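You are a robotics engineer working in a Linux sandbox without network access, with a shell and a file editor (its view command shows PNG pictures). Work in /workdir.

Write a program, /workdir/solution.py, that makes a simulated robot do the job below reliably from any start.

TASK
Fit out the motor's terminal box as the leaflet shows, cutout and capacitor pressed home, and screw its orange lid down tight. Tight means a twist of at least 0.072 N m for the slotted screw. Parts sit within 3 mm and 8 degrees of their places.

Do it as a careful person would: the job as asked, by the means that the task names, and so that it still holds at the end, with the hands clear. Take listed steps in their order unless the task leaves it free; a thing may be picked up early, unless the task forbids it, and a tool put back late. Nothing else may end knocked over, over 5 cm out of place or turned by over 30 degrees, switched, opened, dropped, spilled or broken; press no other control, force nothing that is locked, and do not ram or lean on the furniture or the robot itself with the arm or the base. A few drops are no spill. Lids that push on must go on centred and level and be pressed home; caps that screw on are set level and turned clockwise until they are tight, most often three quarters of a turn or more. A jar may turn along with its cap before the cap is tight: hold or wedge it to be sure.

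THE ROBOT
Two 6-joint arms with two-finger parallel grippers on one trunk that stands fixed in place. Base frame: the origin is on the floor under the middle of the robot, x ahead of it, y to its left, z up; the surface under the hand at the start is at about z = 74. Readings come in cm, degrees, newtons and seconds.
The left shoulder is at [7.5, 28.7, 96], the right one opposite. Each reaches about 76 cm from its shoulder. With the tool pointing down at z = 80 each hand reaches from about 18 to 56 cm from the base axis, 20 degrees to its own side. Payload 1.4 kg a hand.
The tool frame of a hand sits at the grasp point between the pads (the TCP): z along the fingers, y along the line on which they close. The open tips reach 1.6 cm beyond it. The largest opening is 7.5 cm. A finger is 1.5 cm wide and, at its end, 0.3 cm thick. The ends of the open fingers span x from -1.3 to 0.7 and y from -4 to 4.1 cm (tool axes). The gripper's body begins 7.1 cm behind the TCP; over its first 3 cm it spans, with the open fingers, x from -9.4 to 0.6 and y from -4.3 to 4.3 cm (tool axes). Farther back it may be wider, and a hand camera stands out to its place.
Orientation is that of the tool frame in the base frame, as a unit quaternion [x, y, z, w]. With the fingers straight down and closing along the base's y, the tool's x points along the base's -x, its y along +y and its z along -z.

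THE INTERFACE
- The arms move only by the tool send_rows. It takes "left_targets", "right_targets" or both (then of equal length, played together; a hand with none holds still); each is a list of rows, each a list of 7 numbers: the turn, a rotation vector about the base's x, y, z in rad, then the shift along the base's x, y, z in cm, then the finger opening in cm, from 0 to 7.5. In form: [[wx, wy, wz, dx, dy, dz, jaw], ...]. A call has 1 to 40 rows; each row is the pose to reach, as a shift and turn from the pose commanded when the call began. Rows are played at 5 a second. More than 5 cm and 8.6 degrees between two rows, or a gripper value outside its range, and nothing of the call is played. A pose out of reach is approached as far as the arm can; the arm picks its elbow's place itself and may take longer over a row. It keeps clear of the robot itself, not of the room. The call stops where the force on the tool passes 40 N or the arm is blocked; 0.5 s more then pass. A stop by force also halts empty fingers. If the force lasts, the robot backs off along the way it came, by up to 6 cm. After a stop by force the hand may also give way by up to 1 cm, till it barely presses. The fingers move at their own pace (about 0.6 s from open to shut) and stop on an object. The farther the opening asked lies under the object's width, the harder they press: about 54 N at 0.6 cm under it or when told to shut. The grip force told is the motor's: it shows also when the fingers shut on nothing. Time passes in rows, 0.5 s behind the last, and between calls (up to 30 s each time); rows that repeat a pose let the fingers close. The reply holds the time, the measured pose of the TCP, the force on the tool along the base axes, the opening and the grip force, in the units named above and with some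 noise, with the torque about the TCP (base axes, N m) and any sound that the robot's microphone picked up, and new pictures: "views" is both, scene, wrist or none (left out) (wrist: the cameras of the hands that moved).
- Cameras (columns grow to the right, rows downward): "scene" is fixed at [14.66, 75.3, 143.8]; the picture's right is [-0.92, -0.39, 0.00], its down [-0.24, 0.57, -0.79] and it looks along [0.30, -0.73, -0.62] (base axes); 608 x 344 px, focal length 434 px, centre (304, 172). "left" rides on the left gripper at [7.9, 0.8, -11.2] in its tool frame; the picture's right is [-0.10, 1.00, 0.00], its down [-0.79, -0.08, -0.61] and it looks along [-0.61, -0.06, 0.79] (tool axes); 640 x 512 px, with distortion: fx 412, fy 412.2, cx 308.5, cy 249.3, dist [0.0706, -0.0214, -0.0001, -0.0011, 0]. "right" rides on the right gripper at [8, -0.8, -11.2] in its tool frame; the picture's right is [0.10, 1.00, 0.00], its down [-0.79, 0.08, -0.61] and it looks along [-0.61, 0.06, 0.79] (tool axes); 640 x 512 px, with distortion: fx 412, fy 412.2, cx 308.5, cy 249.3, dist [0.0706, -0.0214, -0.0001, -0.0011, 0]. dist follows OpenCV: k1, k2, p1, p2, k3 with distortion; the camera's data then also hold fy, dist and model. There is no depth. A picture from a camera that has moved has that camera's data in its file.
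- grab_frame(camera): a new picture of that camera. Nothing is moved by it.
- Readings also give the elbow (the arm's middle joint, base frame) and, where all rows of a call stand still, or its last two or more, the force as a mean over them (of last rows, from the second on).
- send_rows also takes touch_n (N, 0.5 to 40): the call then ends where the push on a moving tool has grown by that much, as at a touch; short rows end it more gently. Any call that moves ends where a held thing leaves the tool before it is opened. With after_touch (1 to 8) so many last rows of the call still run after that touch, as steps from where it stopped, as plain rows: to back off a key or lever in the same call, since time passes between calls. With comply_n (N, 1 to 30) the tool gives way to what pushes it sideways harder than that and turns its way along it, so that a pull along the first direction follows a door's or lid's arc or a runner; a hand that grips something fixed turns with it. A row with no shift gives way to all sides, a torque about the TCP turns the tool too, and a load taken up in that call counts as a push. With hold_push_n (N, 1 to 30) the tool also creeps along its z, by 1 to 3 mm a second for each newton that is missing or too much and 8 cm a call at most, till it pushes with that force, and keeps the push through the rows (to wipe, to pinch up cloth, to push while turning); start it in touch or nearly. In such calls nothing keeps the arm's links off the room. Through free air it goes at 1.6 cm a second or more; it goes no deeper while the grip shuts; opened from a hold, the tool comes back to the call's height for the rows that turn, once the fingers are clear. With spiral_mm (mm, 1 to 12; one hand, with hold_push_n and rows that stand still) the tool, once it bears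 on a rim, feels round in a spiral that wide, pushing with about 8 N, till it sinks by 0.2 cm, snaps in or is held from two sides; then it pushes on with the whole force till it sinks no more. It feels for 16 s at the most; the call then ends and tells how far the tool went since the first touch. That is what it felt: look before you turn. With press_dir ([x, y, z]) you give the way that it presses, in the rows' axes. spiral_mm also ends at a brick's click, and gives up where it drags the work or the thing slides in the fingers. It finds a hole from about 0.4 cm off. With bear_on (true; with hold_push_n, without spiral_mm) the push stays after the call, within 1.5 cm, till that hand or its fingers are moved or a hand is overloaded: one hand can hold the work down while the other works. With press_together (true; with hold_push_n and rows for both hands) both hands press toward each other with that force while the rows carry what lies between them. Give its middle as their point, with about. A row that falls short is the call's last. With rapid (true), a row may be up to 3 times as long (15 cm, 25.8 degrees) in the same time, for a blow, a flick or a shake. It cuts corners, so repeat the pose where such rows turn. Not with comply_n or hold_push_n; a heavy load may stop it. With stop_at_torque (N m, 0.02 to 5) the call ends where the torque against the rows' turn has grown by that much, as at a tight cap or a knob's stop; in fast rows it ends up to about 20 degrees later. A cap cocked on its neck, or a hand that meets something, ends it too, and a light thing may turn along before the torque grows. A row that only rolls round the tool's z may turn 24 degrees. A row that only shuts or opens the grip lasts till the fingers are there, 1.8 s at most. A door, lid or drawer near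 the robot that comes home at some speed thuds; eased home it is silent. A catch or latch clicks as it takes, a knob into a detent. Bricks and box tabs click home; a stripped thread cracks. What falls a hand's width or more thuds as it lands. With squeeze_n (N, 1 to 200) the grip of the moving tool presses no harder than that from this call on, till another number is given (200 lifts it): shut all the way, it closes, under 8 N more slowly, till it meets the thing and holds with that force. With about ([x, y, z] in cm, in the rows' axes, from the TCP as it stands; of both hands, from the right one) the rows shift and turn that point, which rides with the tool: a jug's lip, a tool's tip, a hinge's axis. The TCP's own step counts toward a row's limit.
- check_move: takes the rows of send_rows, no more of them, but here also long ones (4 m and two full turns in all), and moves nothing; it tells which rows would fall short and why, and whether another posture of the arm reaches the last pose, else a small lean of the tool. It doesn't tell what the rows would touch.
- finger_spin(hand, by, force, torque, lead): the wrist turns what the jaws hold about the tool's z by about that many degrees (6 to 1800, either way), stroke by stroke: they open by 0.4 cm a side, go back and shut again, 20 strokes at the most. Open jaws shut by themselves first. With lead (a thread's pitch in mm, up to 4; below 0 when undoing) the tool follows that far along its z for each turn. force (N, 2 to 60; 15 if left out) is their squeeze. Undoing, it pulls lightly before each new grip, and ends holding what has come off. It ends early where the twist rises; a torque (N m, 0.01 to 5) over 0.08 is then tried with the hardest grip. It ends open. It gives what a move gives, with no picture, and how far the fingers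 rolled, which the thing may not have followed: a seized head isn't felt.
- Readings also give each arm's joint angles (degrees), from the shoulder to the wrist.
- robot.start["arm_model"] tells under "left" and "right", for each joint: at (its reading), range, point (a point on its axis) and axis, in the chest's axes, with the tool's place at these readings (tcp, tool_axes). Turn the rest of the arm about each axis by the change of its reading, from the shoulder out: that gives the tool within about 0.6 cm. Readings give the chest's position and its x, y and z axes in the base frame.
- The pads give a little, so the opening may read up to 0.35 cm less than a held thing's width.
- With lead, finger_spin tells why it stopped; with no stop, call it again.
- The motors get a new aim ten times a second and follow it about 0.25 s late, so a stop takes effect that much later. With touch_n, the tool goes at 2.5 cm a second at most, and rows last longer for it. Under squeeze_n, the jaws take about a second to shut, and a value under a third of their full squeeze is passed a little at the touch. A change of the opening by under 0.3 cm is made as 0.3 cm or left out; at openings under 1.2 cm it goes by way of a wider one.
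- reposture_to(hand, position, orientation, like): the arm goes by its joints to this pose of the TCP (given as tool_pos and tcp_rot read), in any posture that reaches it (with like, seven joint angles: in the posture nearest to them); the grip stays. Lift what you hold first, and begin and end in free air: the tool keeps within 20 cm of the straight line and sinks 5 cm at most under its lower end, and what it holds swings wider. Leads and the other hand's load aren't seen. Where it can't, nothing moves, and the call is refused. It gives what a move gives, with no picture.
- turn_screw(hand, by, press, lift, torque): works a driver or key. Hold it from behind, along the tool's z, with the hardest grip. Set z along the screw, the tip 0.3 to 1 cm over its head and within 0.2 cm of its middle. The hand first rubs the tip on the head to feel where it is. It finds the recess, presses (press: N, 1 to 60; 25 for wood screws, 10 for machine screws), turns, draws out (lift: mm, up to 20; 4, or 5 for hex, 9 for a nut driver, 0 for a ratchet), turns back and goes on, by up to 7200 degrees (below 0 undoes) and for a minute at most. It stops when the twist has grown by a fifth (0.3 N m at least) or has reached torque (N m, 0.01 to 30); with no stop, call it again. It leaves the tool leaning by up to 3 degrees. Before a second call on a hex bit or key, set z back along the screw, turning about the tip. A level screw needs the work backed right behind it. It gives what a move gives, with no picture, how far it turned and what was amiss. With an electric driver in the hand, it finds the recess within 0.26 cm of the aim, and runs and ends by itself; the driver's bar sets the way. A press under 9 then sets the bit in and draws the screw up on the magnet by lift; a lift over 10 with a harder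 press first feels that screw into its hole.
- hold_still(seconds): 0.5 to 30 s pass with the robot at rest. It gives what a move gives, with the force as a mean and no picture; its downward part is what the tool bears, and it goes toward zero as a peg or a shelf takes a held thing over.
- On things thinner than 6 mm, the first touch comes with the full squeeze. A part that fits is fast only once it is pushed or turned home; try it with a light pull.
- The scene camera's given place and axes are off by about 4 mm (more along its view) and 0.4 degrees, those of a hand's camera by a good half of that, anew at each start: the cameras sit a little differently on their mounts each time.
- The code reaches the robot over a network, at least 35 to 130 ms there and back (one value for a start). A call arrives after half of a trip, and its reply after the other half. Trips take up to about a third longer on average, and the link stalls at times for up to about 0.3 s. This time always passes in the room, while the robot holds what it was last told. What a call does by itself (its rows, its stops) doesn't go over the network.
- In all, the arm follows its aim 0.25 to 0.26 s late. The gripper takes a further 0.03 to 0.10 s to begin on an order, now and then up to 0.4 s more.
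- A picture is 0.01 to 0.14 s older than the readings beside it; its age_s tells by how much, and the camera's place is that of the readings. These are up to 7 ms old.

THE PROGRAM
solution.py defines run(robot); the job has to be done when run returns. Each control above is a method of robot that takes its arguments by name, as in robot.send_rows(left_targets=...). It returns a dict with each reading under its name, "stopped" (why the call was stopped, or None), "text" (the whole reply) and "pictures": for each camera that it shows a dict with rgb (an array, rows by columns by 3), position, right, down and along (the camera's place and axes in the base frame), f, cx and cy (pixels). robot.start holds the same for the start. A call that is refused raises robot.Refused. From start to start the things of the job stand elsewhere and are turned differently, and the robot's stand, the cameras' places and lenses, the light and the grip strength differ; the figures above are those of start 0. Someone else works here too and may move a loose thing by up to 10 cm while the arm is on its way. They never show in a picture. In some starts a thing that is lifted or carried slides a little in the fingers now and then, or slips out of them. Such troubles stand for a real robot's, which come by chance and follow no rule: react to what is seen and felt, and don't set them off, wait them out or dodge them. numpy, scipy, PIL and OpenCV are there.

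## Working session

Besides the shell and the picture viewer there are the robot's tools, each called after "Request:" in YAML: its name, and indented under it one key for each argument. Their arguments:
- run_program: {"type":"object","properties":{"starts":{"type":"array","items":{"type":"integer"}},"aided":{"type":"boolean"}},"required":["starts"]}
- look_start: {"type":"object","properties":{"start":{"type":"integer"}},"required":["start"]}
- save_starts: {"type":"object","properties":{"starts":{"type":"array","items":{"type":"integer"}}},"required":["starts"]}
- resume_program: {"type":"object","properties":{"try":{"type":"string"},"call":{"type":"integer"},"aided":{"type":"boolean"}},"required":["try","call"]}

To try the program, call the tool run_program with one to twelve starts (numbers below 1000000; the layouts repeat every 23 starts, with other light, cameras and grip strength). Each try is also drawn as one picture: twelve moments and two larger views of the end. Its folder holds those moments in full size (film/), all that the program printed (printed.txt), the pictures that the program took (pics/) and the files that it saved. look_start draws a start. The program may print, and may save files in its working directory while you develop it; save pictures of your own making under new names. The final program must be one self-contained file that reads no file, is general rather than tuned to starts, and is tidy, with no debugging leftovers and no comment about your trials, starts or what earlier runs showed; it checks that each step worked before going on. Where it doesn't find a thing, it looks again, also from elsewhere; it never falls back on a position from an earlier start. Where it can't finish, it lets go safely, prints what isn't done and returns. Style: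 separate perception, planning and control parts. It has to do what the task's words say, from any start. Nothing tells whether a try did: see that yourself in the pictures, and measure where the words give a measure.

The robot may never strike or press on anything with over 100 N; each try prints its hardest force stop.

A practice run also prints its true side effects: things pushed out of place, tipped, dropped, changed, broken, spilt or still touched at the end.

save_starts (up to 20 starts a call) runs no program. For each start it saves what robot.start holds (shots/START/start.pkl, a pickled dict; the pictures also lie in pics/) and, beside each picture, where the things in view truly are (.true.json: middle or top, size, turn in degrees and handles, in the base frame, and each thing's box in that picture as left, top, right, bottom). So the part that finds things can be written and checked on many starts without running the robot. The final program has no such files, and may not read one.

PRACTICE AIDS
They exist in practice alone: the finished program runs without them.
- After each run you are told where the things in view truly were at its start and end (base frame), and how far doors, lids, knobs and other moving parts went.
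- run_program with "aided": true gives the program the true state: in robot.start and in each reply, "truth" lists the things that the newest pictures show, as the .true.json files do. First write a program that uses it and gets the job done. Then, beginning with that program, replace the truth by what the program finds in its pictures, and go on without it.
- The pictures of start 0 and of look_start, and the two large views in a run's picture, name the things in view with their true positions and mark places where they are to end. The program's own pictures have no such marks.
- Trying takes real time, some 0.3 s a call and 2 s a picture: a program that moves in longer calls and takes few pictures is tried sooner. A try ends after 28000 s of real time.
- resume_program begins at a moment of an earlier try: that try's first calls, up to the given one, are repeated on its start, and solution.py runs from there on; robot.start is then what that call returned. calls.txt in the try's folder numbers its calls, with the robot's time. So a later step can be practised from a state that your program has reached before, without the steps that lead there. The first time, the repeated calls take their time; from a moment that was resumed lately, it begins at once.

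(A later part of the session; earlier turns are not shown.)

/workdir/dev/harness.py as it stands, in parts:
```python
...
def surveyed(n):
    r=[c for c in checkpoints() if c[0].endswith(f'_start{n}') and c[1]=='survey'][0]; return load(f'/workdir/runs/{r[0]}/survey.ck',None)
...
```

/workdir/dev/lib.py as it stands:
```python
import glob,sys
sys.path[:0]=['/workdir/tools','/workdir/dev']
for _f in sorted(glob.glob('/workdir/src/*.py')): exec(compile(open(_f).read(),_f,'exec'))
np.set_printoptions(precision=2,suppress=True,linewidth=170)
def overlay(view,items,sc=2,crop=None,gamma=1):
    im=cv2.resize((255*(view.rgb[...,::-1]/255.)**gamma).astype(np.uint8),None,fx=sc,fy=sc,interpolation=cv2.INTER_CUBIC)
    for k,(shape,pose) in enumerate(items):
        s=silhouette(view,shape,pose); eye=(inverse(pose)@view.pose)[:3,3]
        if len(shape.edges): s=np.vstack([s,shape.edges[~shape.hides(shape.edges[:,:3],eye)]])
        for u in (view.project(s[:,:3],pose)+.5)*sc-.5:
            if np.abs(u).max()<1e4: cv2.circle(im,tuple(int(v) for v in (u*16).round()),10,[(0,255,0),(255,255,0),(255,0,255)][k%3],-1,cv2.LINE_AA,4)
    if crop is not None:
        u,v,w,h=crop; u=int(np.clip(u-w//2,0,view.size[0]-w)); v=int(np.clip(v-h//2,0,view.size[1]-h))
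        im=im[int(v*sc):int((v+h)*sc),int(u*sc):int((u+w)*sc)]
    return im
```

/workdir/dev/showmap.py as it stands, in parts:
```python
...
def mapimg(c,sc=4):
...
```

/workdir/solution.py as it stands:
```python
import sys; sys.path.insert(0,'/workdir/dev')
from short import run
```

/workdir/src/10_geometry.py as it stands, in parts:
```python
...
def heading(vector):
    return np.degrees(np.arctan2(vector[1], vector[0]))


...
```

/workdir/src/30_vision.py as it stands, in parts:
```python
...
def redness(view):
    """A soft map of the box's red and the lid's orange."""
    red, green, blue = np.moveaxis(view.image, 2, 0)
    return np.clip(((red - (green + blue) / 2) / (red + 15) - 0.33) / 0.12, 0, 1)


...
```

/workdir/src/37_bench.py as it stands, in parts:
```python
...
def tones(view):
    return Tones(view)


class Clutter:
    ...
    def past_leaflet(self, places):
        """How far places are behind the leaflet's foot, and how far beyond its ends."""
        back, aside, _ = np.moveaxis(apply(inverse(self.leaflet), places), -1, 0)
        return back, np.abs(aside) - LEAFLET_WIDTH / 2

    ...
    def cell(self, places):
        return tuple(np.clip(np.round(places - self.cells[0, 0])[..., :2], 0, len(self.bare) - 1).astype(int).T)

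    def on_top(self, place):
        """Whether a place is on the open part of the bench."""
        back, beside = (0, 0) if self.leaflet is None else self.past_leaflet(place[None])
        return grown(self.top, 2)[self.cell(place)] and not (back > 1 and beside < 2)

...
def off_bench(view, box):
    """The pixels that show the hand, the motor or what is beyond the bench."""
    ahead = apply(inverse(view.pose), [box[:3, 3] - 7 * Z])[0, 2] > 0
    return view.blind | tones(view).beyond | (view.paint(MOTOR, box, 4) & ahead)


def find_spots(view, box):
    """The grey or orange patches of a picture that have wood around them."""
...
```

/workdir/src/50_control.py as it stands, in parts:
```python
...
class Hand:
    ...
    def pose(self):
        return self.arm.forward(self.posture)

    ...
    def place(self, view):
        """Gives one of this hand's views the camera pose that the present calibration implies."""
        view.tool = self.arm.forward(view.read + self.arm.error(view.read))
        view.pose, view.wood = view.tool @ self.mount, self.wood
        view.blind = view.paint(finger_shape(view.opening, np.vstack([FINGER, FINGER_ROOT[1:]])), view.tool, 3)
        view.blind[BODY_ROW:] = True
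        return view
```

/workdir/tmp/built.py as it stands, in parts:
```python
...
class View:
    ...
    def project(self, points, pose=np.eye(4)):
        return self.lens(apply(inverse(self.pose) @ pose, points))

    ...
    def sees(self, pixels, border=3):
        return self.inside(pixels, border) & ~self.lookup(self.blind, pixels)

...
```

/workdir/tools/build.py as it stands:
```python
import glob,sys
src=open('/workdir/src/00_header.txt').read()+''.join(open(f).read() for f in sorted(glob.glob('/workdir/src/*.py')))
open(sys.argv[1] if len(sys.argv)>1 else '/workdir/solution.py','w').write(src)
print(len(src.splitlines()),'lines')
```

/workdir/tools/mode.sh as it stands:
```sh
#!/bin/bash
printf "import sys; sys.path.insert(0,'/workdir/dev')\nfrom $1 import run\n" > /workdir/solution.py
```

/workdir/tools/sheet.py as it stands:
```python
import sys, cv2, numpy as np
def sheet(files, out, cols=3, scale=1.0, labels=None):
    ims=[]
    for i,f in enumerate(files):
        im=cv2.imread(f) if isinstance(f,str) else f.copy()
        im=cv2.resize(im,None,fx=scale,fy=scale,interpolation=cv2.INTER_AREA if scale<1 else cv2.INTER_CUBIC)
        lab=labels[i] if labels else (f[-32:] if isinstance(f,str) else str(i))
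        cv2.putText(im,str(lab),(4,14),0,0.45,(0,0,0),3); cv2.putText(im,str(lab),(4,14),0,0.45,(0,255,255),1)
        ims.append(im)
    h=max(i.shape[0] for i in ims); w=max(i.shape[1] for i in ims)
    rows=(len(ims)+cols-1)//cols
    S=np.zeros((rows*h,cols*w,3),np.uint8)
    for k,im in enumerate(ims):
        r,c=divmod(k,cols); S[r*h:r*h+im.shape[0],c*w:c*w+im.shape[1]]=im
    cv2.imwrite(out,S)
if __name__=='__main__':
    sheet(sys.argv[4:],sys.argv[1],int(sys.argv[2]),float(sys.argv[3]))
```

```bash
cd /workdir; cat src/37_bench.py
```

```text
# ======================================================================================
# Perception: the bench's wood, what stands on it, and which part lies where.
# ======================================================================================

TALLEST = 27
LEAFLET_WIDTH, LEAFLET_SLOPE = 42, 1.9


def hues(image):
    """How warm, how green and how bright each pixel is."""
    red, green, blue = np.moveaxis(image, -1, 0)
    total = red + blue + 4
    return np.stack([(red - blue) / total, (2 * green - red - blue) / total, (red + green + blue) / 3 + 1], -1)


def wood_colour(views, box):
    """The bench's warmth and greenness in these pictures, taken from a ring around the motor."""
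    ring = np.vstack([circle(*box[:2, 3], TABLE_Z, radius, 90)[:, :3] for radius in (11, 15, 19)])
    seen = [hues(view.lookup(view.image, view.project(ring[in_sight(view, view.pose, ring, box)]))) for view in views]
    return np.median(np.vstack(seen), 0)[:2]


def ramp(values, low, high):
    return np.clip((values - low) / (high - low), 0, 1).astype(np.float32)


def convex_outline(mask, share):
    """The convex hull of those pieces of a mask that have at least this share of the largest one's size."""
    _, labels, stats, _ = cv2.connectedComponentsWithStats(mask.astype(np.uint8))
    sizes = stats[:, cv2.CC_STAT_AREA] * (np.arange(len(stats)) > 0)
    hull = np.zeros(mask.shape, np.uint8)
    if sizes.max() > 0:
        fill_hull(hull, np.argwhere((sizes >= share * sizes.max())[labels])[:, ::-1])
    return hull > 0


class Tones:
    """A picture against the wood around each pixel: its warmth, its light, and maps of grey, brass and wood."""

    def __init__(self, view):
        warm, green, light = np.moveaxis(hues(view.image), -1, 0)
        warm = warm / view.wood[0]
        alike = (np.abs(green - view.wood[1]) < 0.04) & (warm > 0.55) & (warm < 1.25) & ~view.blind
        typical = alike & (np.abs(warm - 1) < 0.12)
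        level = np.median(light[typical]) if typical.sum() > 500 else np.median(light)
        weight = grown(alike & (light < 2.2 * level) & (light > 0.3 * level), -2).astype(np.float32)

        def blurred(image):
            small = cv2.resize(image.astype(np.float32), None, fx=0.125, fy=0.125, interpolation=cv2.INTER_AREA)
            return cv2.resize(cv2.GaussianBlur(small, (0, 0), 2.5), image.shape[::-1])

        share = blurred(weight) + 0.01
        self.warm = (warm * share / (blurred(weight * warm) + 0.01)).astype(np.float32)
        self.light = (light * share / (blurred(weight * light) + 0.01 * level)).astype(np.float32)
        seam = 2 * int(0.08 * view.focal[0] / max(view.pose[2, 3] - TABLE_Z, 10) + 0.6) + 1
        seamless = cv2.morphologyEx(self.light, cv2.MORPH_CLOSE, np.ones((seam, seam)))
        self.grey = np.maximum(ramp(self.warm, 0.9, 0.5) * ramp(self.warm, -1.6, -1.0), ramp(seamless, 0.47, 0.27))
        self.brass = ramp(self.warm, 1.1, 1.35) * ramp(self.light, 0.35, 0.6)
        wood = alike & (np.abs(self.warm - 1) < 0.22) & (self.light > 0.4) & (self.light < 1.6)
        self.wood = cv2.medianBlur(wood.astype(np.uint8), 5) > 0
        self.beyond = ~grown(convex_outline(self.wood, 0.15), -2)


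@functools.lru_cache(maxsize=6)
def tones(view):
    return Tones(view)


class Clutter:
    """A map of the bench: where bare wood was seen, and how high unknown things may stand everywhere else."""

    def __init__(self, box, radius=62):
        self.steps = np.stack(np.meshgrid(*[np.arange(-radius, radius + 1)] * 2, 0, indexing="ij"), -1)[:, :, 0]
        self.pose, self.extent = shift(*box[:2, 3], TABLE_Z), np.array([radius, radius, TALLEST])
        self.cells = apply(self.pose, self.steps)
        self.free = np.zeros((TALLEST, *self.cells.shape[:2]), bool)
        self.bare, self.leaflet, self.slack = self.free[0].copy(), None, 0.0
        self.explained = {MOTOR: self.footprint(MOTOR, box, 3), PLATFORM: self.footprint(PLATFORM, np.eye(4), 1)}

    @property
    def known(self):
        """The places of the things that are known by themselves, and therefore left off the map."""
        return np.any(list(self.explained.values()), 0)

    def carve(self, view):
        """Marks the places as free beyond which the picture shows wood."""
        inner = cv2.distanceTransform(np.pad(tones(view).wood, 1).astype(np.uint8), cv2.DIST_L2, 3)[1:-1, 1:-1]
        for level, free in enumerate(self.free):
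            wanted = ~free & ~self.bare
            local = apply(inverse(view.pose), self.cells[wanted] + level * Z)
            pixels, depth = view.lens(local), local[:, 2]
            room = view.lookup(inner, pixels) * view.inside(pixels) * depth / view.focal[0]
            free[wanted] = (room > 0.25 + 0.012 * depth) & (depth > 3) & (depth < 75)
            self.bare = self.free[0].copy()

    def footprint(self, shape, pose, margin=2):
        mask = np.zeros(self.bare.shape, np.uint8)
        fill_hull(mask, (apply(pose, shape.points) - self.cells[0, 0])[:, 1::-1])
        return grown(mask, margin)

    def find_leaflet(self):
        """The pose of the leaflet's straight foot, which has bare wood before it and none behind; or None."""
        empty = (grown(grown(self.bare, 1), -1) | self.known | ~self.top).astype(np.float32)
        kernel = np.repeat(np.r_[[0.5] * 2, [-1.0] * 6][:, None], LEAFLET_WIDTH - 3, 1) / (LEAFLET_WIDTH - 3)
        middle, options = len(empty) // 2, [(0.5, None)]
        for turn in rz(heading(self.pose[:2, 3]) + np.arange(-60, 60, 1.5)):
            turned = ndimage.map_coordinates(empty, np.moveaxis(self.steps @ turn.T + middle, -1, 0)[:2], order=1, cval=1)
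            score = cv2.filter2D(turned, -1, kernel, anchor=(kernel.shape[1] // 2, 2))
            _, merit, _, (aside, back) = cv2.minMaxLoc(score[middle + 8 : middle + 40, middle - 30 : middle + 30])
            options.append((merit, self.pose @ frame(turn) @ shift(back + 8, aside - 30)))
        return max(options, key=first)[1]

    def past_leaflet(self, places):
        """How far places are behind the leaflet's foot, and how far beyond its ends."""
        back, aside, _ = np.moveaxis(apply(inverse(self.leaflet), places), -1, 0)
        return back, np.abs(aside) - LEAFLET_WIDTH / 2

    def rebuild(self):
        """Works out the bench's outline and the distances to the clutter. A thin shaft may have been carved
        away, so whatever is not low counts up to where a long stretch was seen to be free."""
        self.top = convex_outline(grown(grown(self.bare, -1), 1), 1.0)
        stretches = np.array([self.free[level : level + 8].all(0) for level in range(TALLEST - 8)])
        low, high = (np.where(free.any(0), free.argmax(0), TALLEST) for free in (self.free, stretches))
        height = np.where(grown(self.top, -1) & ~self.known, np.where(low > 5, high, low), 0)
        tall = grown(grown(height > 13, -1), 2)
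        height = np.where(tall, TALLEST, np.where(height > 1, np.clip(np.where(height > 13, low, height) - 2, 2, 11), 0))
        self.leaflet = self.find_leaflet() if self.leaflet is None else self.leaflet
        if self.leaflet is not None:
            back, beside = self.past_leaflet(self.cells)
            card = np.clip(LEAFLET_SLOPE * (back + 1.5), 2, TALLEST)
            height = np.where((back > -2) & (beside < 3), np.minimum(height, card), height)
            height = np.where((back > 0) & (back < 20) & (beside < 0), card, height)
        self.field = ndimage.distance_transform_edt(np.arange(TALLEST + 12) >= height[..., None]).astype(np.float32)

    def distance(self, points):
        return ndimage.map_coordinates(self.field, (points - self.cells[0, 0]).T, order=1, mode="nearest") + self.slack

    def cell(self, places):
        return tuple(np.clip(np.round(places - self.cells[0, 0])[..., :2], 0, len(self.bare) - 1).astype(int).T)

    def on_top(self, place):
        """Whether a place is on the open part of the bench."""
        back, beside = (0, 0) if self.leaflet is None else self.past_leaflet(place[None])
        return grown(self.top, 2)[self.cell(place)] and not (back > 1 and beside < 2)

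    def inland(self, places):
        """How far places are from the bench's edge."""
        return ndimage.distance_transform_edt(self.top)[self.cell(places)]

    def bare_around(self, places, radius):
        return grown(grown(grown(self.bare, 1), -1) | (self.known & self.top), -radius)[self.cell(places)]


class Spot:
    """A patch in one picture that might be a part: its place on the bench and its area in square cm."""

    def __init__(self, view, place, area, clearness):
        self.view, self.place, self.area, self.clearness = view, place, area, clearness


def off_bench(view, box):
    """The pixels that show the hand, the motor or what is beyond the bench."""
    ahead = apply(inverse(view.pose), [box[:3, 3] - 7 * Z])[0, 2] > 0
    return view.blind | tones(view).beyond | (view.paint(MOTOR, box, 4) & ahead)


def find_spots(view, box):
    """The grey or orange patches of a picture that have wood around them."""
    tone, hidden, spots = tones(view), off_bench(view, box), []
    for region, level, areas in ((tone.grey, 0.6, (0.25, 30)), (redness(view), 1.5, (35, 260))):
        count, labels, stats, centres = cv2.connectedComponentsWithStats(((region > 0.5) & ~hidden).astype(np.uint8))
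        places = view.on_level(centres, TABLE_Z + level)
        distances = np.linalg.norm(places - view.pose[:3, 3], axis=1)
        depths = np.maximum(apply(inverse(view.pose), places)[:, 2], 1)
        area = stats[:, cv2.CC_STAT_AREA] * depths**3 / distances / view.focal.prod()
        for label in np.flatnonzero((area > areas[0]) & (area < areas[1]) & (distances < 65)):
            width = int(0.5 * view.focal[0] / distances[label]) + 1
            patch = np.pad(labels == label, 2 * width)
            ring = grown(patch, 2 * width) & ~grown(patch, width)
            seen = np.pad(~hidden, 2 * width)[ring]
            wood = np.pad(tone.wood & ~hidden, 2 * width)[ring]
            if label and seen.mean() > 0.3 and wood.sum() > 0.5 * seen.sum():
                spots.append(Spot(view, places[label], area[label], wood.mean() * wood.sum() / seen.sum() * 30 / (15 + distances[label])))
    return spots


def group_spots(spots):
    """Lists of the spots that show one and the same thing, the clearest first."""
    groups = []
    for spot in sorted(spots, key=lambda s: -s.clearness):
        apart = [np.linalg.norm((g[0].place - spot.place)[:2]) - 0.45 * np.sqrt(g[0].area) for g in groups]
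        apart = [a + 9 * ((g[0].area > 32) != (spot.area > 32)) for a, g in zip(apart, groups)]
        if apart and min(apart) < 1.1:
            groups[int(np.argmin(apart))].append(spot)
        else:
            groups.append([spot])
    return groups


def marks_score(view, part, pose):
    """How well the picture's colours agree with the part's white, black and brass faces, from -1 to 1."""
    if not part.marks:
        return 0.6
    points, normals, colours = (np.array(column) for column in zip(*part.marks))
    eye = (inverse(pose) @ view.pose)[:3, 3]
    facing = np.sum(unit(eye - points) * normals, 1)
    pixels = view.project(points, pose)
    weight = np.clip(2.5 * facing - 0.8, 0, 1) * view.sees(pixels) * ~part.shape.hides(points, eye, 0.06)
    around = pixels[:, None] + np.vstack([np.zeros(2), CORNERS]) * 0.1 * view.focal[0] / np.linalg.norm(eye)
    light = ramp(sample(tones(view).light, around).max(1), 0.75, 1.15)
    warm = ramp(sample(tones(view).warm, around).max(1), 0.45, 0.8)
    brass = sample(tones(view).brass, around).max(1)
    shades = {"white": light * (1 - warm), "black": (1 - light) * (1 - brass), "brass": np.maximum(brass, light * warm)}
    agree = np.select([colours == name for name in shades], list(shades.values()))
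    return np.sum(weight * (2 * agree - 1)) / (weight.sum() + 0.5)


def part_region(view, part):
    if part is LID:
        return redness(view)
    return np.maximum(tones(view).grey, tones(view).brass) if part is CUTOUT else tones(view).grey


def rough_matches(view, part, poses, reach, hidden):
    """A score for each pose of a resting part, and the pose moved by up to reach cm to where it matches best."""
    vote = np.where(hidden, 0, 2 * part_region(view, part) - 1).astype(np.float32)
    pixels = int(reach * view.focal[0] / np.linalg.norm(poses[0][:3, 3] - view.pose[:3, 3])) + 1
    matches = [cover_score(view, part.shape, pose, vote, pixels) for pose in poses]
    return np.array([score + 0.25 * marks_score(view, part, pose) for score, pose in matches]), [m[1] for m in matches]


def refine_resting(view, part, pose, hidden):
    """The exact fit of a resting part from a rough pose."""
    prior = turned_belief(pose[:3, :3], (0.5, 0.5, 15), (1, 1, 0.2))
    fit = fit_shape(view, part.shape, pose, prior, (6, 4, 3), part_region(view, part), hidden)
    return fit_shape(view, part.shape, fit.pose, prior, (3, 2, 2), None, hidden, pose)


class Thing:
    """A part as it lies on the bench; the lead is that of its score over any other way to lie."""

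    def __init__(self, part, rest, pose, score=1.0, lead=1.0):
        self.part, self.rest, self.score, self.lead = part, rest, score, lead
        self.pose = part.resting(rest, pose[:3, 3], heading((pose @ inverse(part.rests[rest]))[:3, 0]))

    def on_box(self):
        return self.pose[2, 3] > RIM_Z - BOX_HEIGHT

    def shows_as(self, spot):
        near = np.linalg.norm((spot.place - self.pose[:3, 3])[:2]) < 1.6 + self.part.radius / 3
        return near and self.part.areas[0] < spot.area < self.part.areas[1]


def wood_around(view, part, pose, hidden):
    """The share of bare wood in a ring around a part's outline."""
    scale = view.focal[0] / np.linalg.norm(pose[:3, 3] - view.pose[:3, 3])
    ring = view.paint(part.shape, pose, int(0.8 * scale)) & ~view.paint(part.shape, pose, int(0.35 * scale)) & ~hidden
    return tones(view).wood[ring].sum() / (ring.sum() + 1.0)


def recognise(spots, part, box):
    """The part's best match to some spots of one thing, judged by all of them and fitted to the first."""
    ways = [(rest, yaw) for rest in range(len(part.rests)) for yaw in range(0, part.yaw_range(rest), 12)]
    scores, matches = np.array([-0.04 * (rest > 0) for rest, _ in ways]), []
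    for spot in spots:
        place = spot.view.on_level(spot.view.project([spot.place]), part.rests[0][2, 3])[0]
        hidden = off_bench(spot.view, box)
        poses = [part.resting(rest, place, yaw) for rest, yaw in ways]
        score, moved = rough_matches(spot.view, part, poses, 0.3 + part.radius / 3, hidden)
        scores += spot.clearness * score / sum(s.clearness for s in spots)
        matches.append((moved, hidden))
    best = int(scores.argmax())
    rest, yaw = ways[best]
    rivals = [s for s, (r, y) in zip(scores, ways) if r != rest or abs(wrap(y - yaw, part.yaw_range(r))) > 40]
    pose = refine_resting(spots[0].view, part, matches[0][0][best], matches[0][1]).pose
    alone = ramp(wood_around(spots[0].view, part, pose, matches[0][1]), 0.1, 0.5)
    return Thing(part, rest, pose, alone * scores[best], scores[best] - max(rivals))


def assign(groups, wanted, box):
    """The things that these groups of spots most likely are, as many of the wanted parts as can be found."""
    groups = [group for group in groups if group[0].clearness > 0.17]
    merit, things = np.zeros((len(groups), len(wanted))), {}
    for row, group in enumerate(groups):
        support = min(1.0, 2 * sum(spot.clearness for spot in group)) ** 0.5
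        for part in set(wanted):
            if part.areas[0] < group[0].area < part.areas[1]:
                things[row, part] = recognise(group[:4], part, box)
                merit[row, [w is part for w in wanted]] = max(support * things[row, part].score - 0.45, 0)
    return [things[row, wanted[k]] for row, k in zip(*linear_sum_assignment(-merit)) if merit[row, k] > 0]


def stands_out(view, part, pose):
    """How much a part's outline sets off its colour from the surroundings, and how sharp it is; each up to 1."""
    inner, outer = view.paint(part.shape, pose), view.paint(part.shape, pose, 5)
    inside, ring = (part_region(view, part)[mask & ~view.blind] for mask in (inner, outer & ~inner))
    pixels, normals = pixels_and_normals(view, silhouette(view, part.shape, pose), pose)
    sharp = ramp(find_edges(view.image, pixels, normals, 1.5)[1], 4, 30)[view.sees(pixels)]
    return inside.sum() / (len(inside) + 9) - ring.sum() / (len(ring) + 1), sharp.sum() / (len(sharp) + 4)


def refit_resting(view, part, pose, prior, reach):
    """The best of several fits of a part near a pose on the bench, by its edges or by its colour; None if none
    matches. Bare metal may show only one of the two."""
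    shifted = best_shift(view, part.shape, pose, reach)
    shifted[:3, 3] = view.on_level(view.project(shifted[None, :3, 3]), pose[2, 3])[0]
    covering = rough_matches(view, part, [pose], reach, view.blind)[1][0]
    fits = [fit_shape(view, part.shape, start, prior, (5, 3, 2, 2), anchor=pose) for start in (pose, shifted, covering)]
    if part is SCREW:
        fits.append(fit_shape(view, part.shape, covering, prior, (4, 3, 2), part_region(view, part), anchor=pose))
    scores = [fit.share / 2 + sum(stands_out(view, part, fit.pose)) - 0.2 if part is SCREW else fit.share for fit in fits]
    return fits[int(np.argmax(scores))].pose if max(scores) > 0.55 else None


def find_again(view, thing):
    """The exact pose of a thing in a close picture that should show it; None if it is not there."""
    prior = turned_belief(thing.pose[:3, :3], (0.5, 0.5, 8), (0.6, 0.6, 0.4))
    seen = refit_resting(view, thing.part, thing.pose, prior, 1.4)
    if seen is None or angle_between(seen, thing.pose) > 15:
        return None
    return frame(Thing(thing.part, thing.rest, seen).pose[:3, :3], seen[:3, 3])


def find_at_fingertips(view, thing):
    """The pose of a thing on the bench in a picture taken with the fingertips resting on that. Where it doesn't
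    stand out, it is taken to be on the line of sight to where it was last seen."""
    level = lowest_point(view.tool, view.opening) - 0.055
    height = thing.part.rests[thing.rest][2, 3] + level - TABLE_Z
    start = frame(thing.pose[:3, :3], view.on_level(view.project(thing.pose[None, :3, 3]), height)[0])
    seen = refit_resting(view, thing.part, start, turned_belief(start[:3, :3], (0.3, 0.3, 4), (0.4, 0.4, 0.005)), 1.2)
    return start if seen is None else seen


@functools.lru_cache(maxsize=2)
def bare_metal(view):
    return np.minimum(tones(view).grey, 1 - redness(view))


def fit_screw(view, shape, start, prior, reaches, **options):
    """The fit of a screw or of its head, whose share also counts how much of the head shows bare metal."""
    fit = fit_shape(view, shape, start, prior, reaches, **options)
    head = view.paint(HEAD, fit.pose) & ~view.blind
    fit.share = (fit.share + min(bare_metal(view)[head].sum() / (0.7 * head.sum() + 1), 1)) / 2
    return fit


def find_seated(view, part, pose, screens):
    """The pose of a part that should be at a pose, if the picture shows it there or close by; else None."""
    fitter = fit_screw if part is SCREW else fit_shape
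    starts = [pose, best_shift(view, part.shape, pose, 0.8, screens)]
    fits = [fitter(view, part.shape, s, belief(4, 0.3), (5, 3, 2, 2), anchor=pose, screens=screens) for s in starts]
    fit = max(fits, key=lambda f: f.share)
    return fit.pose if fit.share > 0.55 else None


def track_box(view, shape, known, prior, screens, wide):
    """The fit of the open or closed box near a known pose. Long edges can hold a fit that is off along them, so
    it is also tried from beside; a poor one, or a wide search, from farther off and turned."""

    def best_from(starts):
        return max((fit_shape(view, shape, s, prior, (7, 5, 3, 2, 2), screens=screens) for s in starts), key=lambda f: f.share)

    fit = best_from([known, best_shift(view, shape, known, 1.2, screens)])
    if fit.share < 0.88:
        beside = best_from(fit.pose @ shift(*step * way) for step in (-0.7, -0.35, 0.35, 0.7) for way in (X, Y))
        fit = beside if beside.share > fit.share + 0.03 else fit
    if fit.share < (0.8 if wide else 0.7):
        turns, reach = (np.arange(-30, 31, 3), 11) if wide else (np.arange(-7.5, 8, 2.5), 2)
        pushed = best_from(best_shift(view, shape, known @ frame(rz(turn)), reach, screens) for turn in turns)
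        fit = pushed if pushed.share > max(fit.share + 0.12, 0.66) and pushed.count > 60 else fit
    return fit


def lid_on_box(view, box):
    """The lid's pose in the box's frame, from a picture that shows a wall under it; None if it shows none."""
    starts = [best_shift(view, LID.shape, box @ frame(tilt), 1.2) for tilt in (np.eye(3), rx(3), rx(-3), ry(3), ry(-3))]
    lid = max((fit_shape(view, LID.shape, s, belief(3, 0.7), (8, 5, 3, 2, 2)) for s in starts), key=lambda f: f.share)
    under, screens = frame(box[:3, :3], lid.pose[:3, 3]), [(LID.shape, lid.pose)]
    starts = [under, best_shift(view, WALLS, under, 0.8, screens)]
    fits = [fit_shape(view, WALLS, s, belief(0.6, (0.15, 0.4, 0.3)), (5, 3, 2, 2), anchor=under, screens=screens) for s in starts]
    walls = max(fits, key=lambda f: f.share)
    clear = min(lid.share, walls.share) > 0.78 and walls.information[4, 4] > 0.03**-2
    return inverse(walls.pose) @ lid.pose if clear else None


def head_height(view, hole, screens):
    """How high a screw's head stands over its hole; None if the picture shows none."""
    prior = belief(0.3, (0.05, 0.05, 0.2))
    fits = [fit_screw(view, HEAD, hole @ shift(z=z), prior, (4, 3, 2, 2), screens=screens) for z in (0.0, 0.2, 0.4, 0.6)]
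    fit = max(fits, key=lambda f: f.share)
    return (inverse(hole) @ fit.pose)[2, 3] if fit.share > 0.7 else None


def fit_held_screw(view, grip, along_sight, screens):
    """A screw is too small for its distance or its lean to be measured: it is only moved across the line of sight."""
    prior = turned_belief(along_sight.T @ grip[:3, :3], (0.5, 0.03, 0.5), (0.15, 0.04, 0.01))
    starts = [view.tool @ shift(*along_sight @ (x, 0, 0)) @ grip for x in (0, -0.25, 0.25, -0.5, 0.5, -0.75, 0.75)]
    starts += [fit_shape(view, SCREW.shape, s, prior, (5, 3, 2), bare_metal(view), screens=screens).pose for s in starts[:3]]
    fits = [fit_screw(view, SCREW.shape, start, prior, (3, 2, 2), screens=screens) for start in starts]
    most, known = max(fit.count for fit in fits) + 1, starts[0][:3, 3]
    return max(fits, key=lambda fit: fit.share + 0.4 * fit.count / most - 0.4 * np.linalg.norm(fit.pose[:3, 3] - known))


def fit_held(view, part, grip, screens=()):
    """The fit of a part in the fingers. Where it no longer matches the known grip, it has slid or turned. Its size
    in the picture tells how far away it is."""
    along_sight = ry(heading((grip - inverse(view.tool) @ view.pose)[[2, 0], 3]))
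    if part is SCREW:
        return fit_held_screw(view, grip, along_sight, screens)
    prior = turned_belief(along_sight.T @ grip[:3, :3], 0.5, (0.15, 0.04, 0.15))
    fits = [fit_shape(view, part.shape, view.tool @ grip, prior, (4, 3, 2, 2), screens=screens)]
    if fits[0].share < 0.8:
        prior = turned_belief(along_sight.T @ grip[:3, :3], (1.5, 8, 1.5), (0.3, 0.04, 0.3))
        slides = [along_sight @ (x, 0, z) for x in (-0.4, 0, 0.4) for z in ((0, 0.4, 0.8) if part is LID else (0,))]
        slides += [-drop * view.tool[2, :3] * (1, 0, 1) for drop in (0.5, 1.0, 1.5, 2.0) if drop < part.radius / 2]
        turned = [frame(ry(turn)) @ shift(z=-1) @ grip for turn in ((-30, -15, 15, 30) if part is LID else (-15, 15))]
        for start in [shift(*slide) @ grip for slide in slides] + [shift(z=1) @ t for t in turned]:
            fits.append(fit_shape(view, part.shape, view.tool @ start, prior, (10, 7, 4, 3, 2, 2), screens=screens))
    return max(fits, key=lambda fit: fit.share + 0.1 * (fit is fits[0]))
```

```bash
cd /workdir; python tools/build.py && python -c "import solution" ; tools/mode.sh short; cd dev; time python showmap.py "[94]"; cat showmap.py
```

```text
3134 lines
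from harness import *
from sheet import sheet
def mapimg(c,sc=4):
    K=c.clutter; H=(K.field==0).sum(2); im=np.zeros(H.shape+(3,),np.uint8); im[K.top]=(90,110,130); im[K.bare>0]=(150,190,210)
    im[H>0]=cv2.applyColorMap((H*9).astype(np.uint8),cv2.COLORMAP_JET)[H>0]; im[K.known]=im[K.known]//2+60
    im=cv2.resize(im[::-1,::-1],None,fx=sc,fy=sc,interpolation=cv2.INTER_NEAREST); n=len(H)
    px=lambda p:(int((n-.5-(p[1]-K.cells[0,0,1]))*sc),int((n-.5-(p[0]-K.cells[0,0,0]))*sc))
    for t in getattr(c,'truth',[]):
        r=cv2.boxPoints(((0,0),tuple(t['size'][:2]),t['yaw']))+t['centre'][:2]; cv2.polylines(im,[np.array([px(p) for p in r])],True,(255,255,255) if any(k in t['name'] for k in('leaflet','driver','motor')) else (0,0,0),1)
    for b in ARM_BASE.values(): cv2.circle(im,px(b),5,(0,255,0),-1)
    return im
if __name__=='__main__': sheet([mapimg(surveyed(s)) for s in eval(sys.argv[1])],'tmp/a.png',3)
real	0m0.868s
user	0m0.839s
sys	0m0.128s
```

```bash
cd /workdir; cat dev/harness.py; ls runs/074_start94 | head -30; ls -la tmp/a.png dev/tmp 2>/dev/null
```

```text
import lib, pickle, io, os, time, json
from lib import *
class Spy:
    """wraps the robot: counts calls, logs replies, keeps the truth"""
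    cap=6000
    def __init__(s,robot,n=0):
        s.r=robot; s.start=robot.start; s.n=n; s.log=[]; s.Refused=robot.Refused; s.truth=robot.start.get('truth'); s.t=robot.start.get('time',0); s.last=robot.start; s.tag=''; s.all={}
    def __getattr__(s,k):
        f=getattr(s.r,k)
        def call(**kw):
            if s.t>Spy.cap: raise TimeoutError(f'cap at {s.t}')
            r=f(**kw); s.n+=1
            if r.get('pictures') and 'truth' in r: s.truth=r['truth']; s.all.update({(t['name'],tuple(np.round(t['centre']))):t for t in s.truth})
            s.t=r.get('time',s.t); s.last=r
            extra=note(r)
            if extra and k!='grab_frame': print(f'  [{s.n} t={s.t}] {extra[:260]}')
            q={a:b for a,b in r.items() if a not in ('pictures','truth')}
            s.log.append((s.n,k,kw,q,s.tag))
            return r
        return call
    def save(s): pickle.dump(s.log,open('spy.pkl','wb'))
    def true(s,name): return [t for t in s.truth or [] if name in t['name']]
def note(r):
    return ' | '.join(l for l in r['text'].split('\n') if l.strip() and not any(l.startswith(p) for p in ('time:','left_','right_','chest','stops so far','left joints','right joints')))
BYNAME={p.name:p for p in PARTS}
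class P(pickle.Pickler):
    def persistent_id(s,o): return 'robot' if isinstance(o,Spy) else o.name if isinstance(o,Part) else None
def dump(obj,spy,name):
    with open(f'{name}.ck','wb') as f: P(f).dump((spy.n,obj))
    print(f'CHECKPOINT {name} call {spy.n} t={spy.t}')
def load(path,spy):
    class U(pickle.Unpickler):
        def persistent_load(s,i): return spy if i=='robot' else BYNAME[i]
    n,obj=U(open(path,'rb')).load()
    if spy: spy.n=n
    for k,v in dict(lid_slip=0.0,astray=False,impostors=[]).items(): obj.__dict__.setdefault(k,v)
    cl=getattr(obj,'clutter',None)
    if cl is not None and 'known' in cl.__dict__: cl.explained={MOTOR: cl.__dict__.pop('known')}
    return obj
def spylog(run):
    L=pickle.load(open(f'/workdir/runs/{run}/spy.pkl','rb'))
    for e in L:
        for p in e[3].get('pictures',{}).values(): p['rgb']=cv2.imdecode(p['rgb'],1)
    return L
def save_overlay(name,view,items,centre=None,size=200,sc=3):
    crop=None if centre is None else (*view.project(np.array([centre]))[0],size,size)
    cv2.imwrite(f'{name}.jpg',overlay(view,items,sc if crop else 1,crop,.65))
def true_box(spy):
    m=spy.true('motor')[0]; return frame(rz(m['yaw']+90),[*m['centre'][:2],88.6])@shift(0,.9,0)
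def resume(robot,path):
    spy=Spy(robot); c=load(path,spy)
    for h in c.hands.values(): h.take(spy.start)
    return spy,c
def checkpoints():
    import glob,re
    out=[]
    for p in sorted(glob.glob('/workdir/runs/*/printed.txt')+glob.glob('/workdir/runs/*/log.txt'),reverse=True):
        if int(p.split('/')[-2][:3])>=53:
            for name,n,t in re.findall(r'CHECKPOINT (\S+) call (\d+) t=([\d.]+)',open(p).read()):
                if os.path.exists(os.path.dirname(p)+'/'+name+'.ck'): out.append((p.split('/')[-2],name,int(n),float(t)))
    return out
def surveyed(n):
    r=[c for c in checkpoints() if c[0].endswith(f'_start{n}') and c[1]=='survey'][0]; return load(f'/workdir/runs/{r[0]}/survey.ck',None)
def matching(robot):
    for r,name,n,t in sorted(checkpoints(),key=lambda c:abs(c[3]-robot.start['time']))[:6]:
        c=load(f'/workdir/runs/{r}/{name}.ck',None)
        if all(np.allclose(h.reply[k+'_tool_pos'],robot.start[k+'_tool_pos'],atol=.4) for k,h in c.hands.items()): return f'/workdir/runs/{r}/{name}.ck'
SHAPES={'BOX':BOX,'CLOSED':closed_box(0.0),'WALLS':WALLS,'HEAD':HEAD,**{p.name+' shape':p.shape for p in PARTS}}
class Light(pickle.Pickler):
    def persistent_id(s,o):
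        if isinstance(o,Part): return ('part',o.name)
        if isinstance(o,Shape): return next((('shape',k) for k,v in SHAPES.items() if v is o),None)
        if isinstance(o,View) and hasattr(o,'call'): return ('view',{k:v for k,v in o.__dict__.items() if k not in('rgb','blind')})
@functools.lru_cache(None)
def pic_files(run):
    calls=[int(l.split()[0]) for l in open(f'/workdir/runs/{run}/calls.txt') if 'grab_frame' in l]
    files=sorted((p for p in glob.glob(f'/workdir/runs/{run}/pics/*.png') if not os.path.basename(p).startswith('000')),key=lambda p:int(os.path.basename(p).split('_')[0]))
    return dict(zip(calls[::-1],files[::-1]))
def rebuild_view(run,d):
    v=View.__new__(View); v.__dict__.update(d); v.rgb=cv2.imread(pic_files(run)[v.call])[...,::-1].copy()
    v.blind=v.paint(finger_shape(v.opening,np.vstack([FINGER,FINGER_ROOT[1:]])),v.tool,3); v.blind[BODY_ROW:]=True
    return v
def records(run,name,calls=None):
    """(call, args, truth) of the recorded perception calls"""
    class U(pickle.Unpickler):
        def persistent_load(s,i): return BYNAME[i[1]] if i[0]=='part' else SHAPES[i[1]] if i[0]=='shape' else rebuild_view(run,i[1])
    with open(f'/workdir/runs/{run}/records.pkl','rb') as f:
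        while True:
            try: k,n,blob=pickle.load(f)
            except EOFError: return
            if k==name and (calls is None or n in calls): yield (n,*U(io.BytesIO(blob)).load())
def view_at(run,n,c,opening=7.5):
    p=pic_files(run)[n][:-3]+'json'; d=json.load(open(p)); d['rgb']=cv2.imread(p[:-4]+'png')[...,::-1]
    h=c.hands['left' if 'left' in p else 'right']; v=View(d); v.read=h.told.solve(v.pose@inverse(CAMERA_MOUNT[h.name])); v.hand,v.opening=h.name,opening
    return h.place(v)
104_held.jpg
107_block.jpg
109_block.jpg
111_block.jpg
113_block.jpg
119_block.jpg
127_seated.jpg
134_pre.jpg
141_held.jpg
144_cutout.jpg
146_cutout.jpg
148_cutout.jpg
150_cutout.jpg
152_cutout.jpg
154_cutout.jpg
156_cutout.jpg
166_seated.jpg
174_pre.jpg
181_held.jpg
184_capac.jpg
186_capac.jpg
188_capac.jpg
190_capac.jpg
195_seated.jpg
226_pre.jpg
233_held.jpg
237_grommet.jpg
239_grommet.jpg
241_grommet.jpg
243_grommet.jpg
-rw-r--r-- 1 agent agent 897987 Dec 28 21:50 tmp/a.png
```

View /workdir/tmp/a.png

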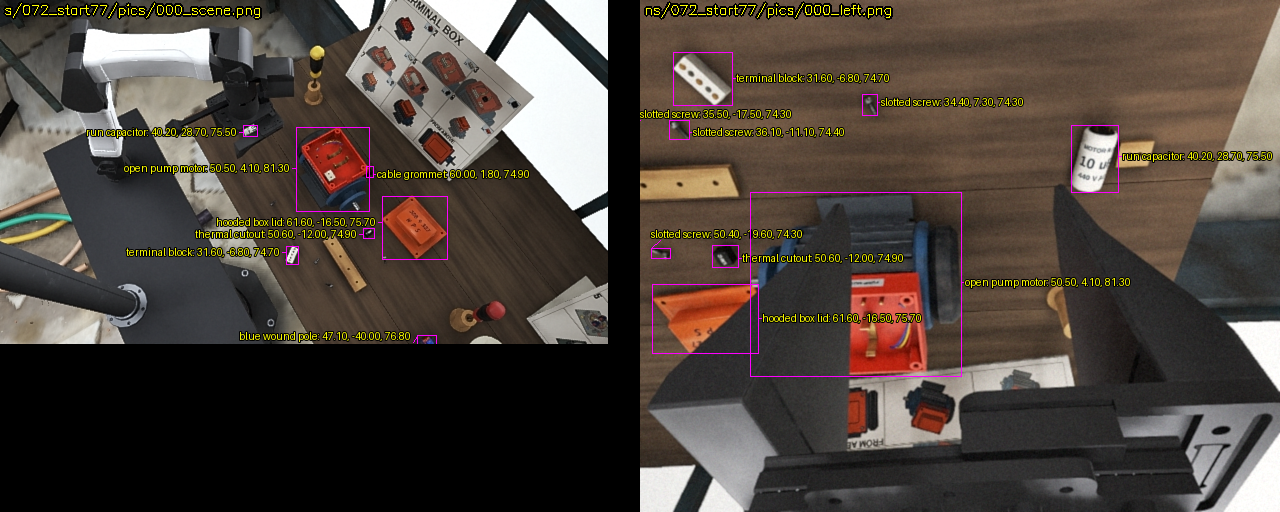

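```bash
cd /workdir; cat > dev/t20.py <<'E'
from showmap import *
c=surveyed(94); K=c.clutter
print(K.leaflet[:3,3],heading(K.leaflet[:3,0]), c.box[:3,3])
print([(t.part.name,np.round(t.pose[:2,3],1),round(t.score,2)) for t in c.loose])
p=np.array([52.4,33.7,75.5]); print(K.on_top(p),K.past_leaflet(p[None]),K.top[K.cell(p)])
ims=[mapimg(c)]
for v in c.views:
    px=v.project(p[None])
    if v.sees(px)[0]:
        sp=[(np.round(s.place[:2],1),round(s.area),round(s.clearness,2)) for s in find_spots(v,c.box) if s.area>20]
        print(v.hand,np.round(v.pose[:3,3]),px.round(),sp)
        im=v.rgb[...,::-1].copy(); im[off_bench(v,c.box)]//=2; ims.append(cv2.resize(im,None,fx=.7,fy=.7))
sheet(ims[:6],'/workdir/tmp/a.png',3)
E
cd dev; python t20.py
```

```text
[47.75 61.18 74.  ] 54.205619983872424 [28.76 50.22 88.6 ]
[('terminal block', array([20.3, 63.3]), np.float64(0.75)), ('screw', array([41.8, 51.5]), np.float64(0.68)), ('grommet', array([11. , 61.3]), np.float64(0.99)), ('screw', array([27.7, 25.2]), np.float64(0.67)), ('screw', array([19.1, 34.6]), np.float64(0.68)), ('thermal cutout', array([-6.6, 60.7]), np.float64(0.84)), ('capacitor', array([ 5.1, 63.4]), np.float64(0.94)), ('screw', array([18.4, 32.6]), np.float64(0.66))]
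True (array([-19.58]), array([-1.16])) True
left [ 19.  38. 112.] [[20. 78.]] [(array([49. , 34.6]), 38, np.float64(0.11))]
left [ 32.  51. 114.] [[573. 280.]] []
left [ 18.  40. 116.] [[519. 227.]] [(array([34.1, 31.4]), 21, np.float64(0.35))]
right [ 33. -16. 115.] [[268. 254.]] [(array([36.8, 29.3]), 29, np.float64(0.14))]
left [ 20.  66. 110.] [[ 80. 270.]] []
left [ 30.  38. 110.] [[274.  63.]] []
left [ 47.  40. 123.] [[480. 191.]] []
```

View /workdir/tmp/a.png

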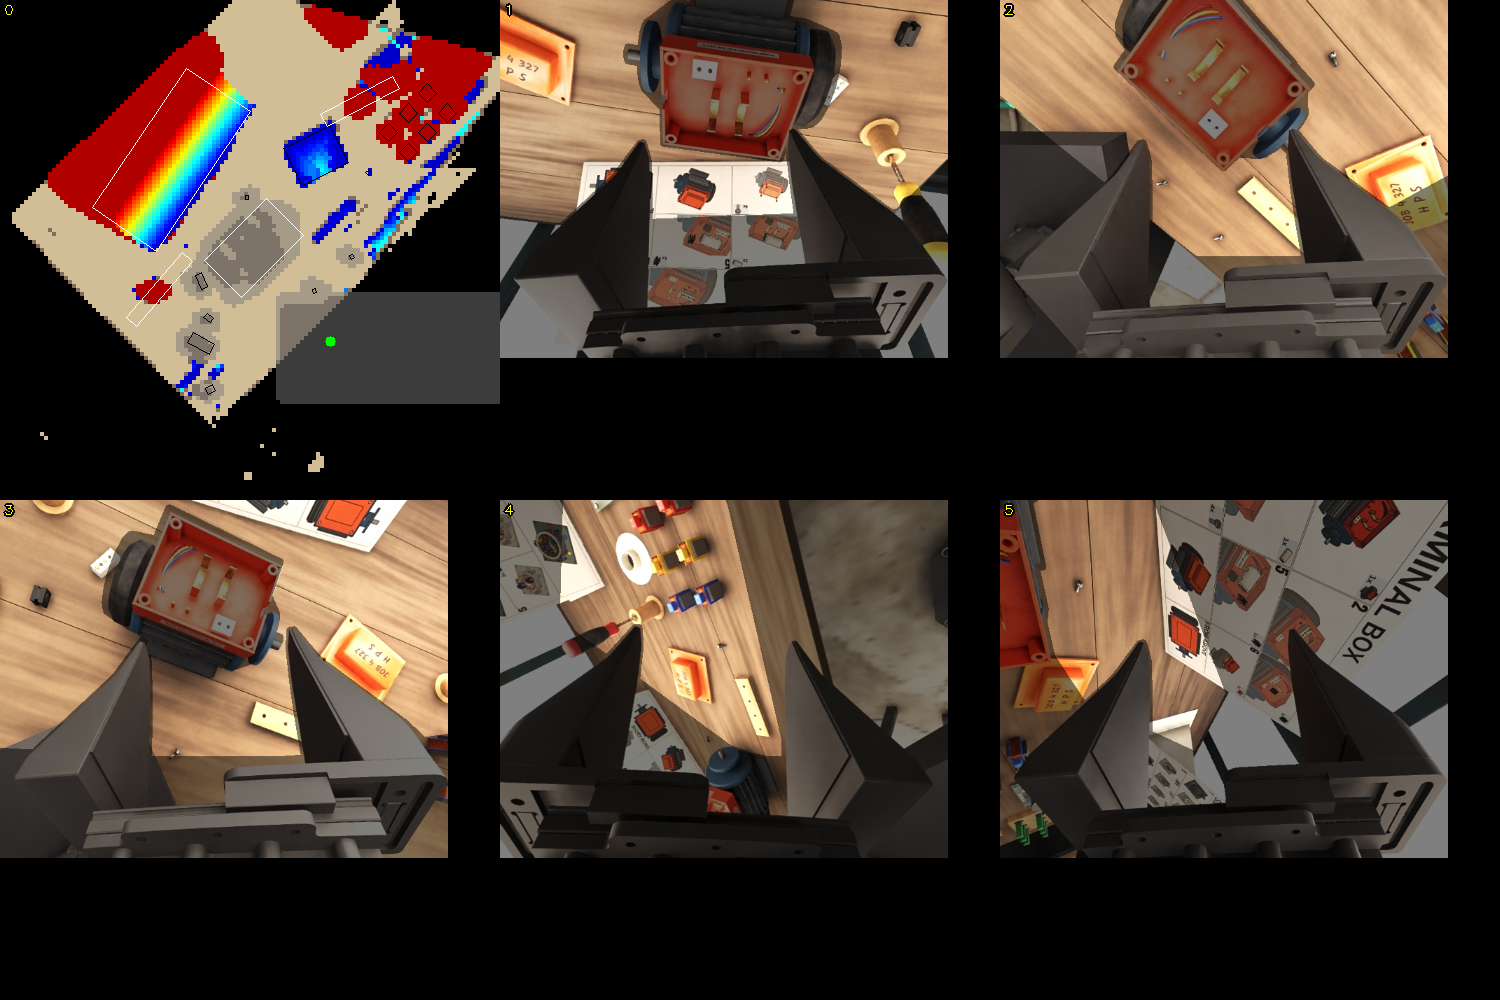

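```bash
cd /workdir; grep -n "redness" src/*.py; sed -n '/^def redness/,/^def /p' src/30_vision.py src/35_finding.py; cat > dev/t20.py <<'E'
from showmap import *
c=surveyed(94); K=c.clutter
p=np.array([52.4,33.7,75.5]); ims=[]
for v in c.views:
    px=v.project(p[None])
    if v.sees(px)[0]:
        x,y=px[0].astype(int); sl=np.s_[max(y-90,0):y+90,max(x-90,0):x+90]
        t=tones(v)
        for im in (v.rgb[...,::-1],np.dstack([redness(v)*255]*3),np.dstack([t.wood*255]*3),np.dstack([np.clip(t.warm*100,0,255)]*3),np.dstack([np.clip(t.light*100,0,255)]*3)):
            ims.append(cv2.resize(im[sl].astype(np.uint8),(220,220)))
        print(v.rgb[y,x],v.wood)
sheet(ims[5:35],'/workdir/tmp/a.png',5)
E
cd dev; python t20.py
```

```text
src/30_vision.py:195:def redness(view):
src/35_finding.py:23:    rough = fit_shape(view, BOX, guess, belief(3, 2), (16, 10, 6, 4), redness(view))
src/35_finding.py:39:    region = redness(view) * np.clip((most_orange - orange) / 0.06, 0, 1) * ~view.blind
src/37_bench.py:172:    for region, level, areas in ((tone.grey, 0.6, (0.25, 30)), (redness(view), 1.5, (35, 260))):
src/37_bench.py:222:        return redness(view)
src/37_bench.py:338:    return np.minimum(tones(view).grey, 1 - redness(view))
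def redness(view):
    """A soft map of the box's red and the lid's orange."""
    red, green, blue = np.moveaxis(view.image, 2, 0)
    return np.clip(((red - (green + blue) / 2) / (red + 15) - 0.33) / 0.12, 0, 1)


def moved_in_picture(view, pose, pixels):
[255 185  90] [ 0.29 -0.01]
[255 245 151] [ 0.29 -0.01]
[181 140 104] [ 0.29 -0.01]
[255 229 155] [ 0.31 -0.05]
[255 172  95] [ 0.29 -0.01]
[255 215 137] [ 0.29 -0.01]
[254 173  74] [ 0.29 -0.01]
```

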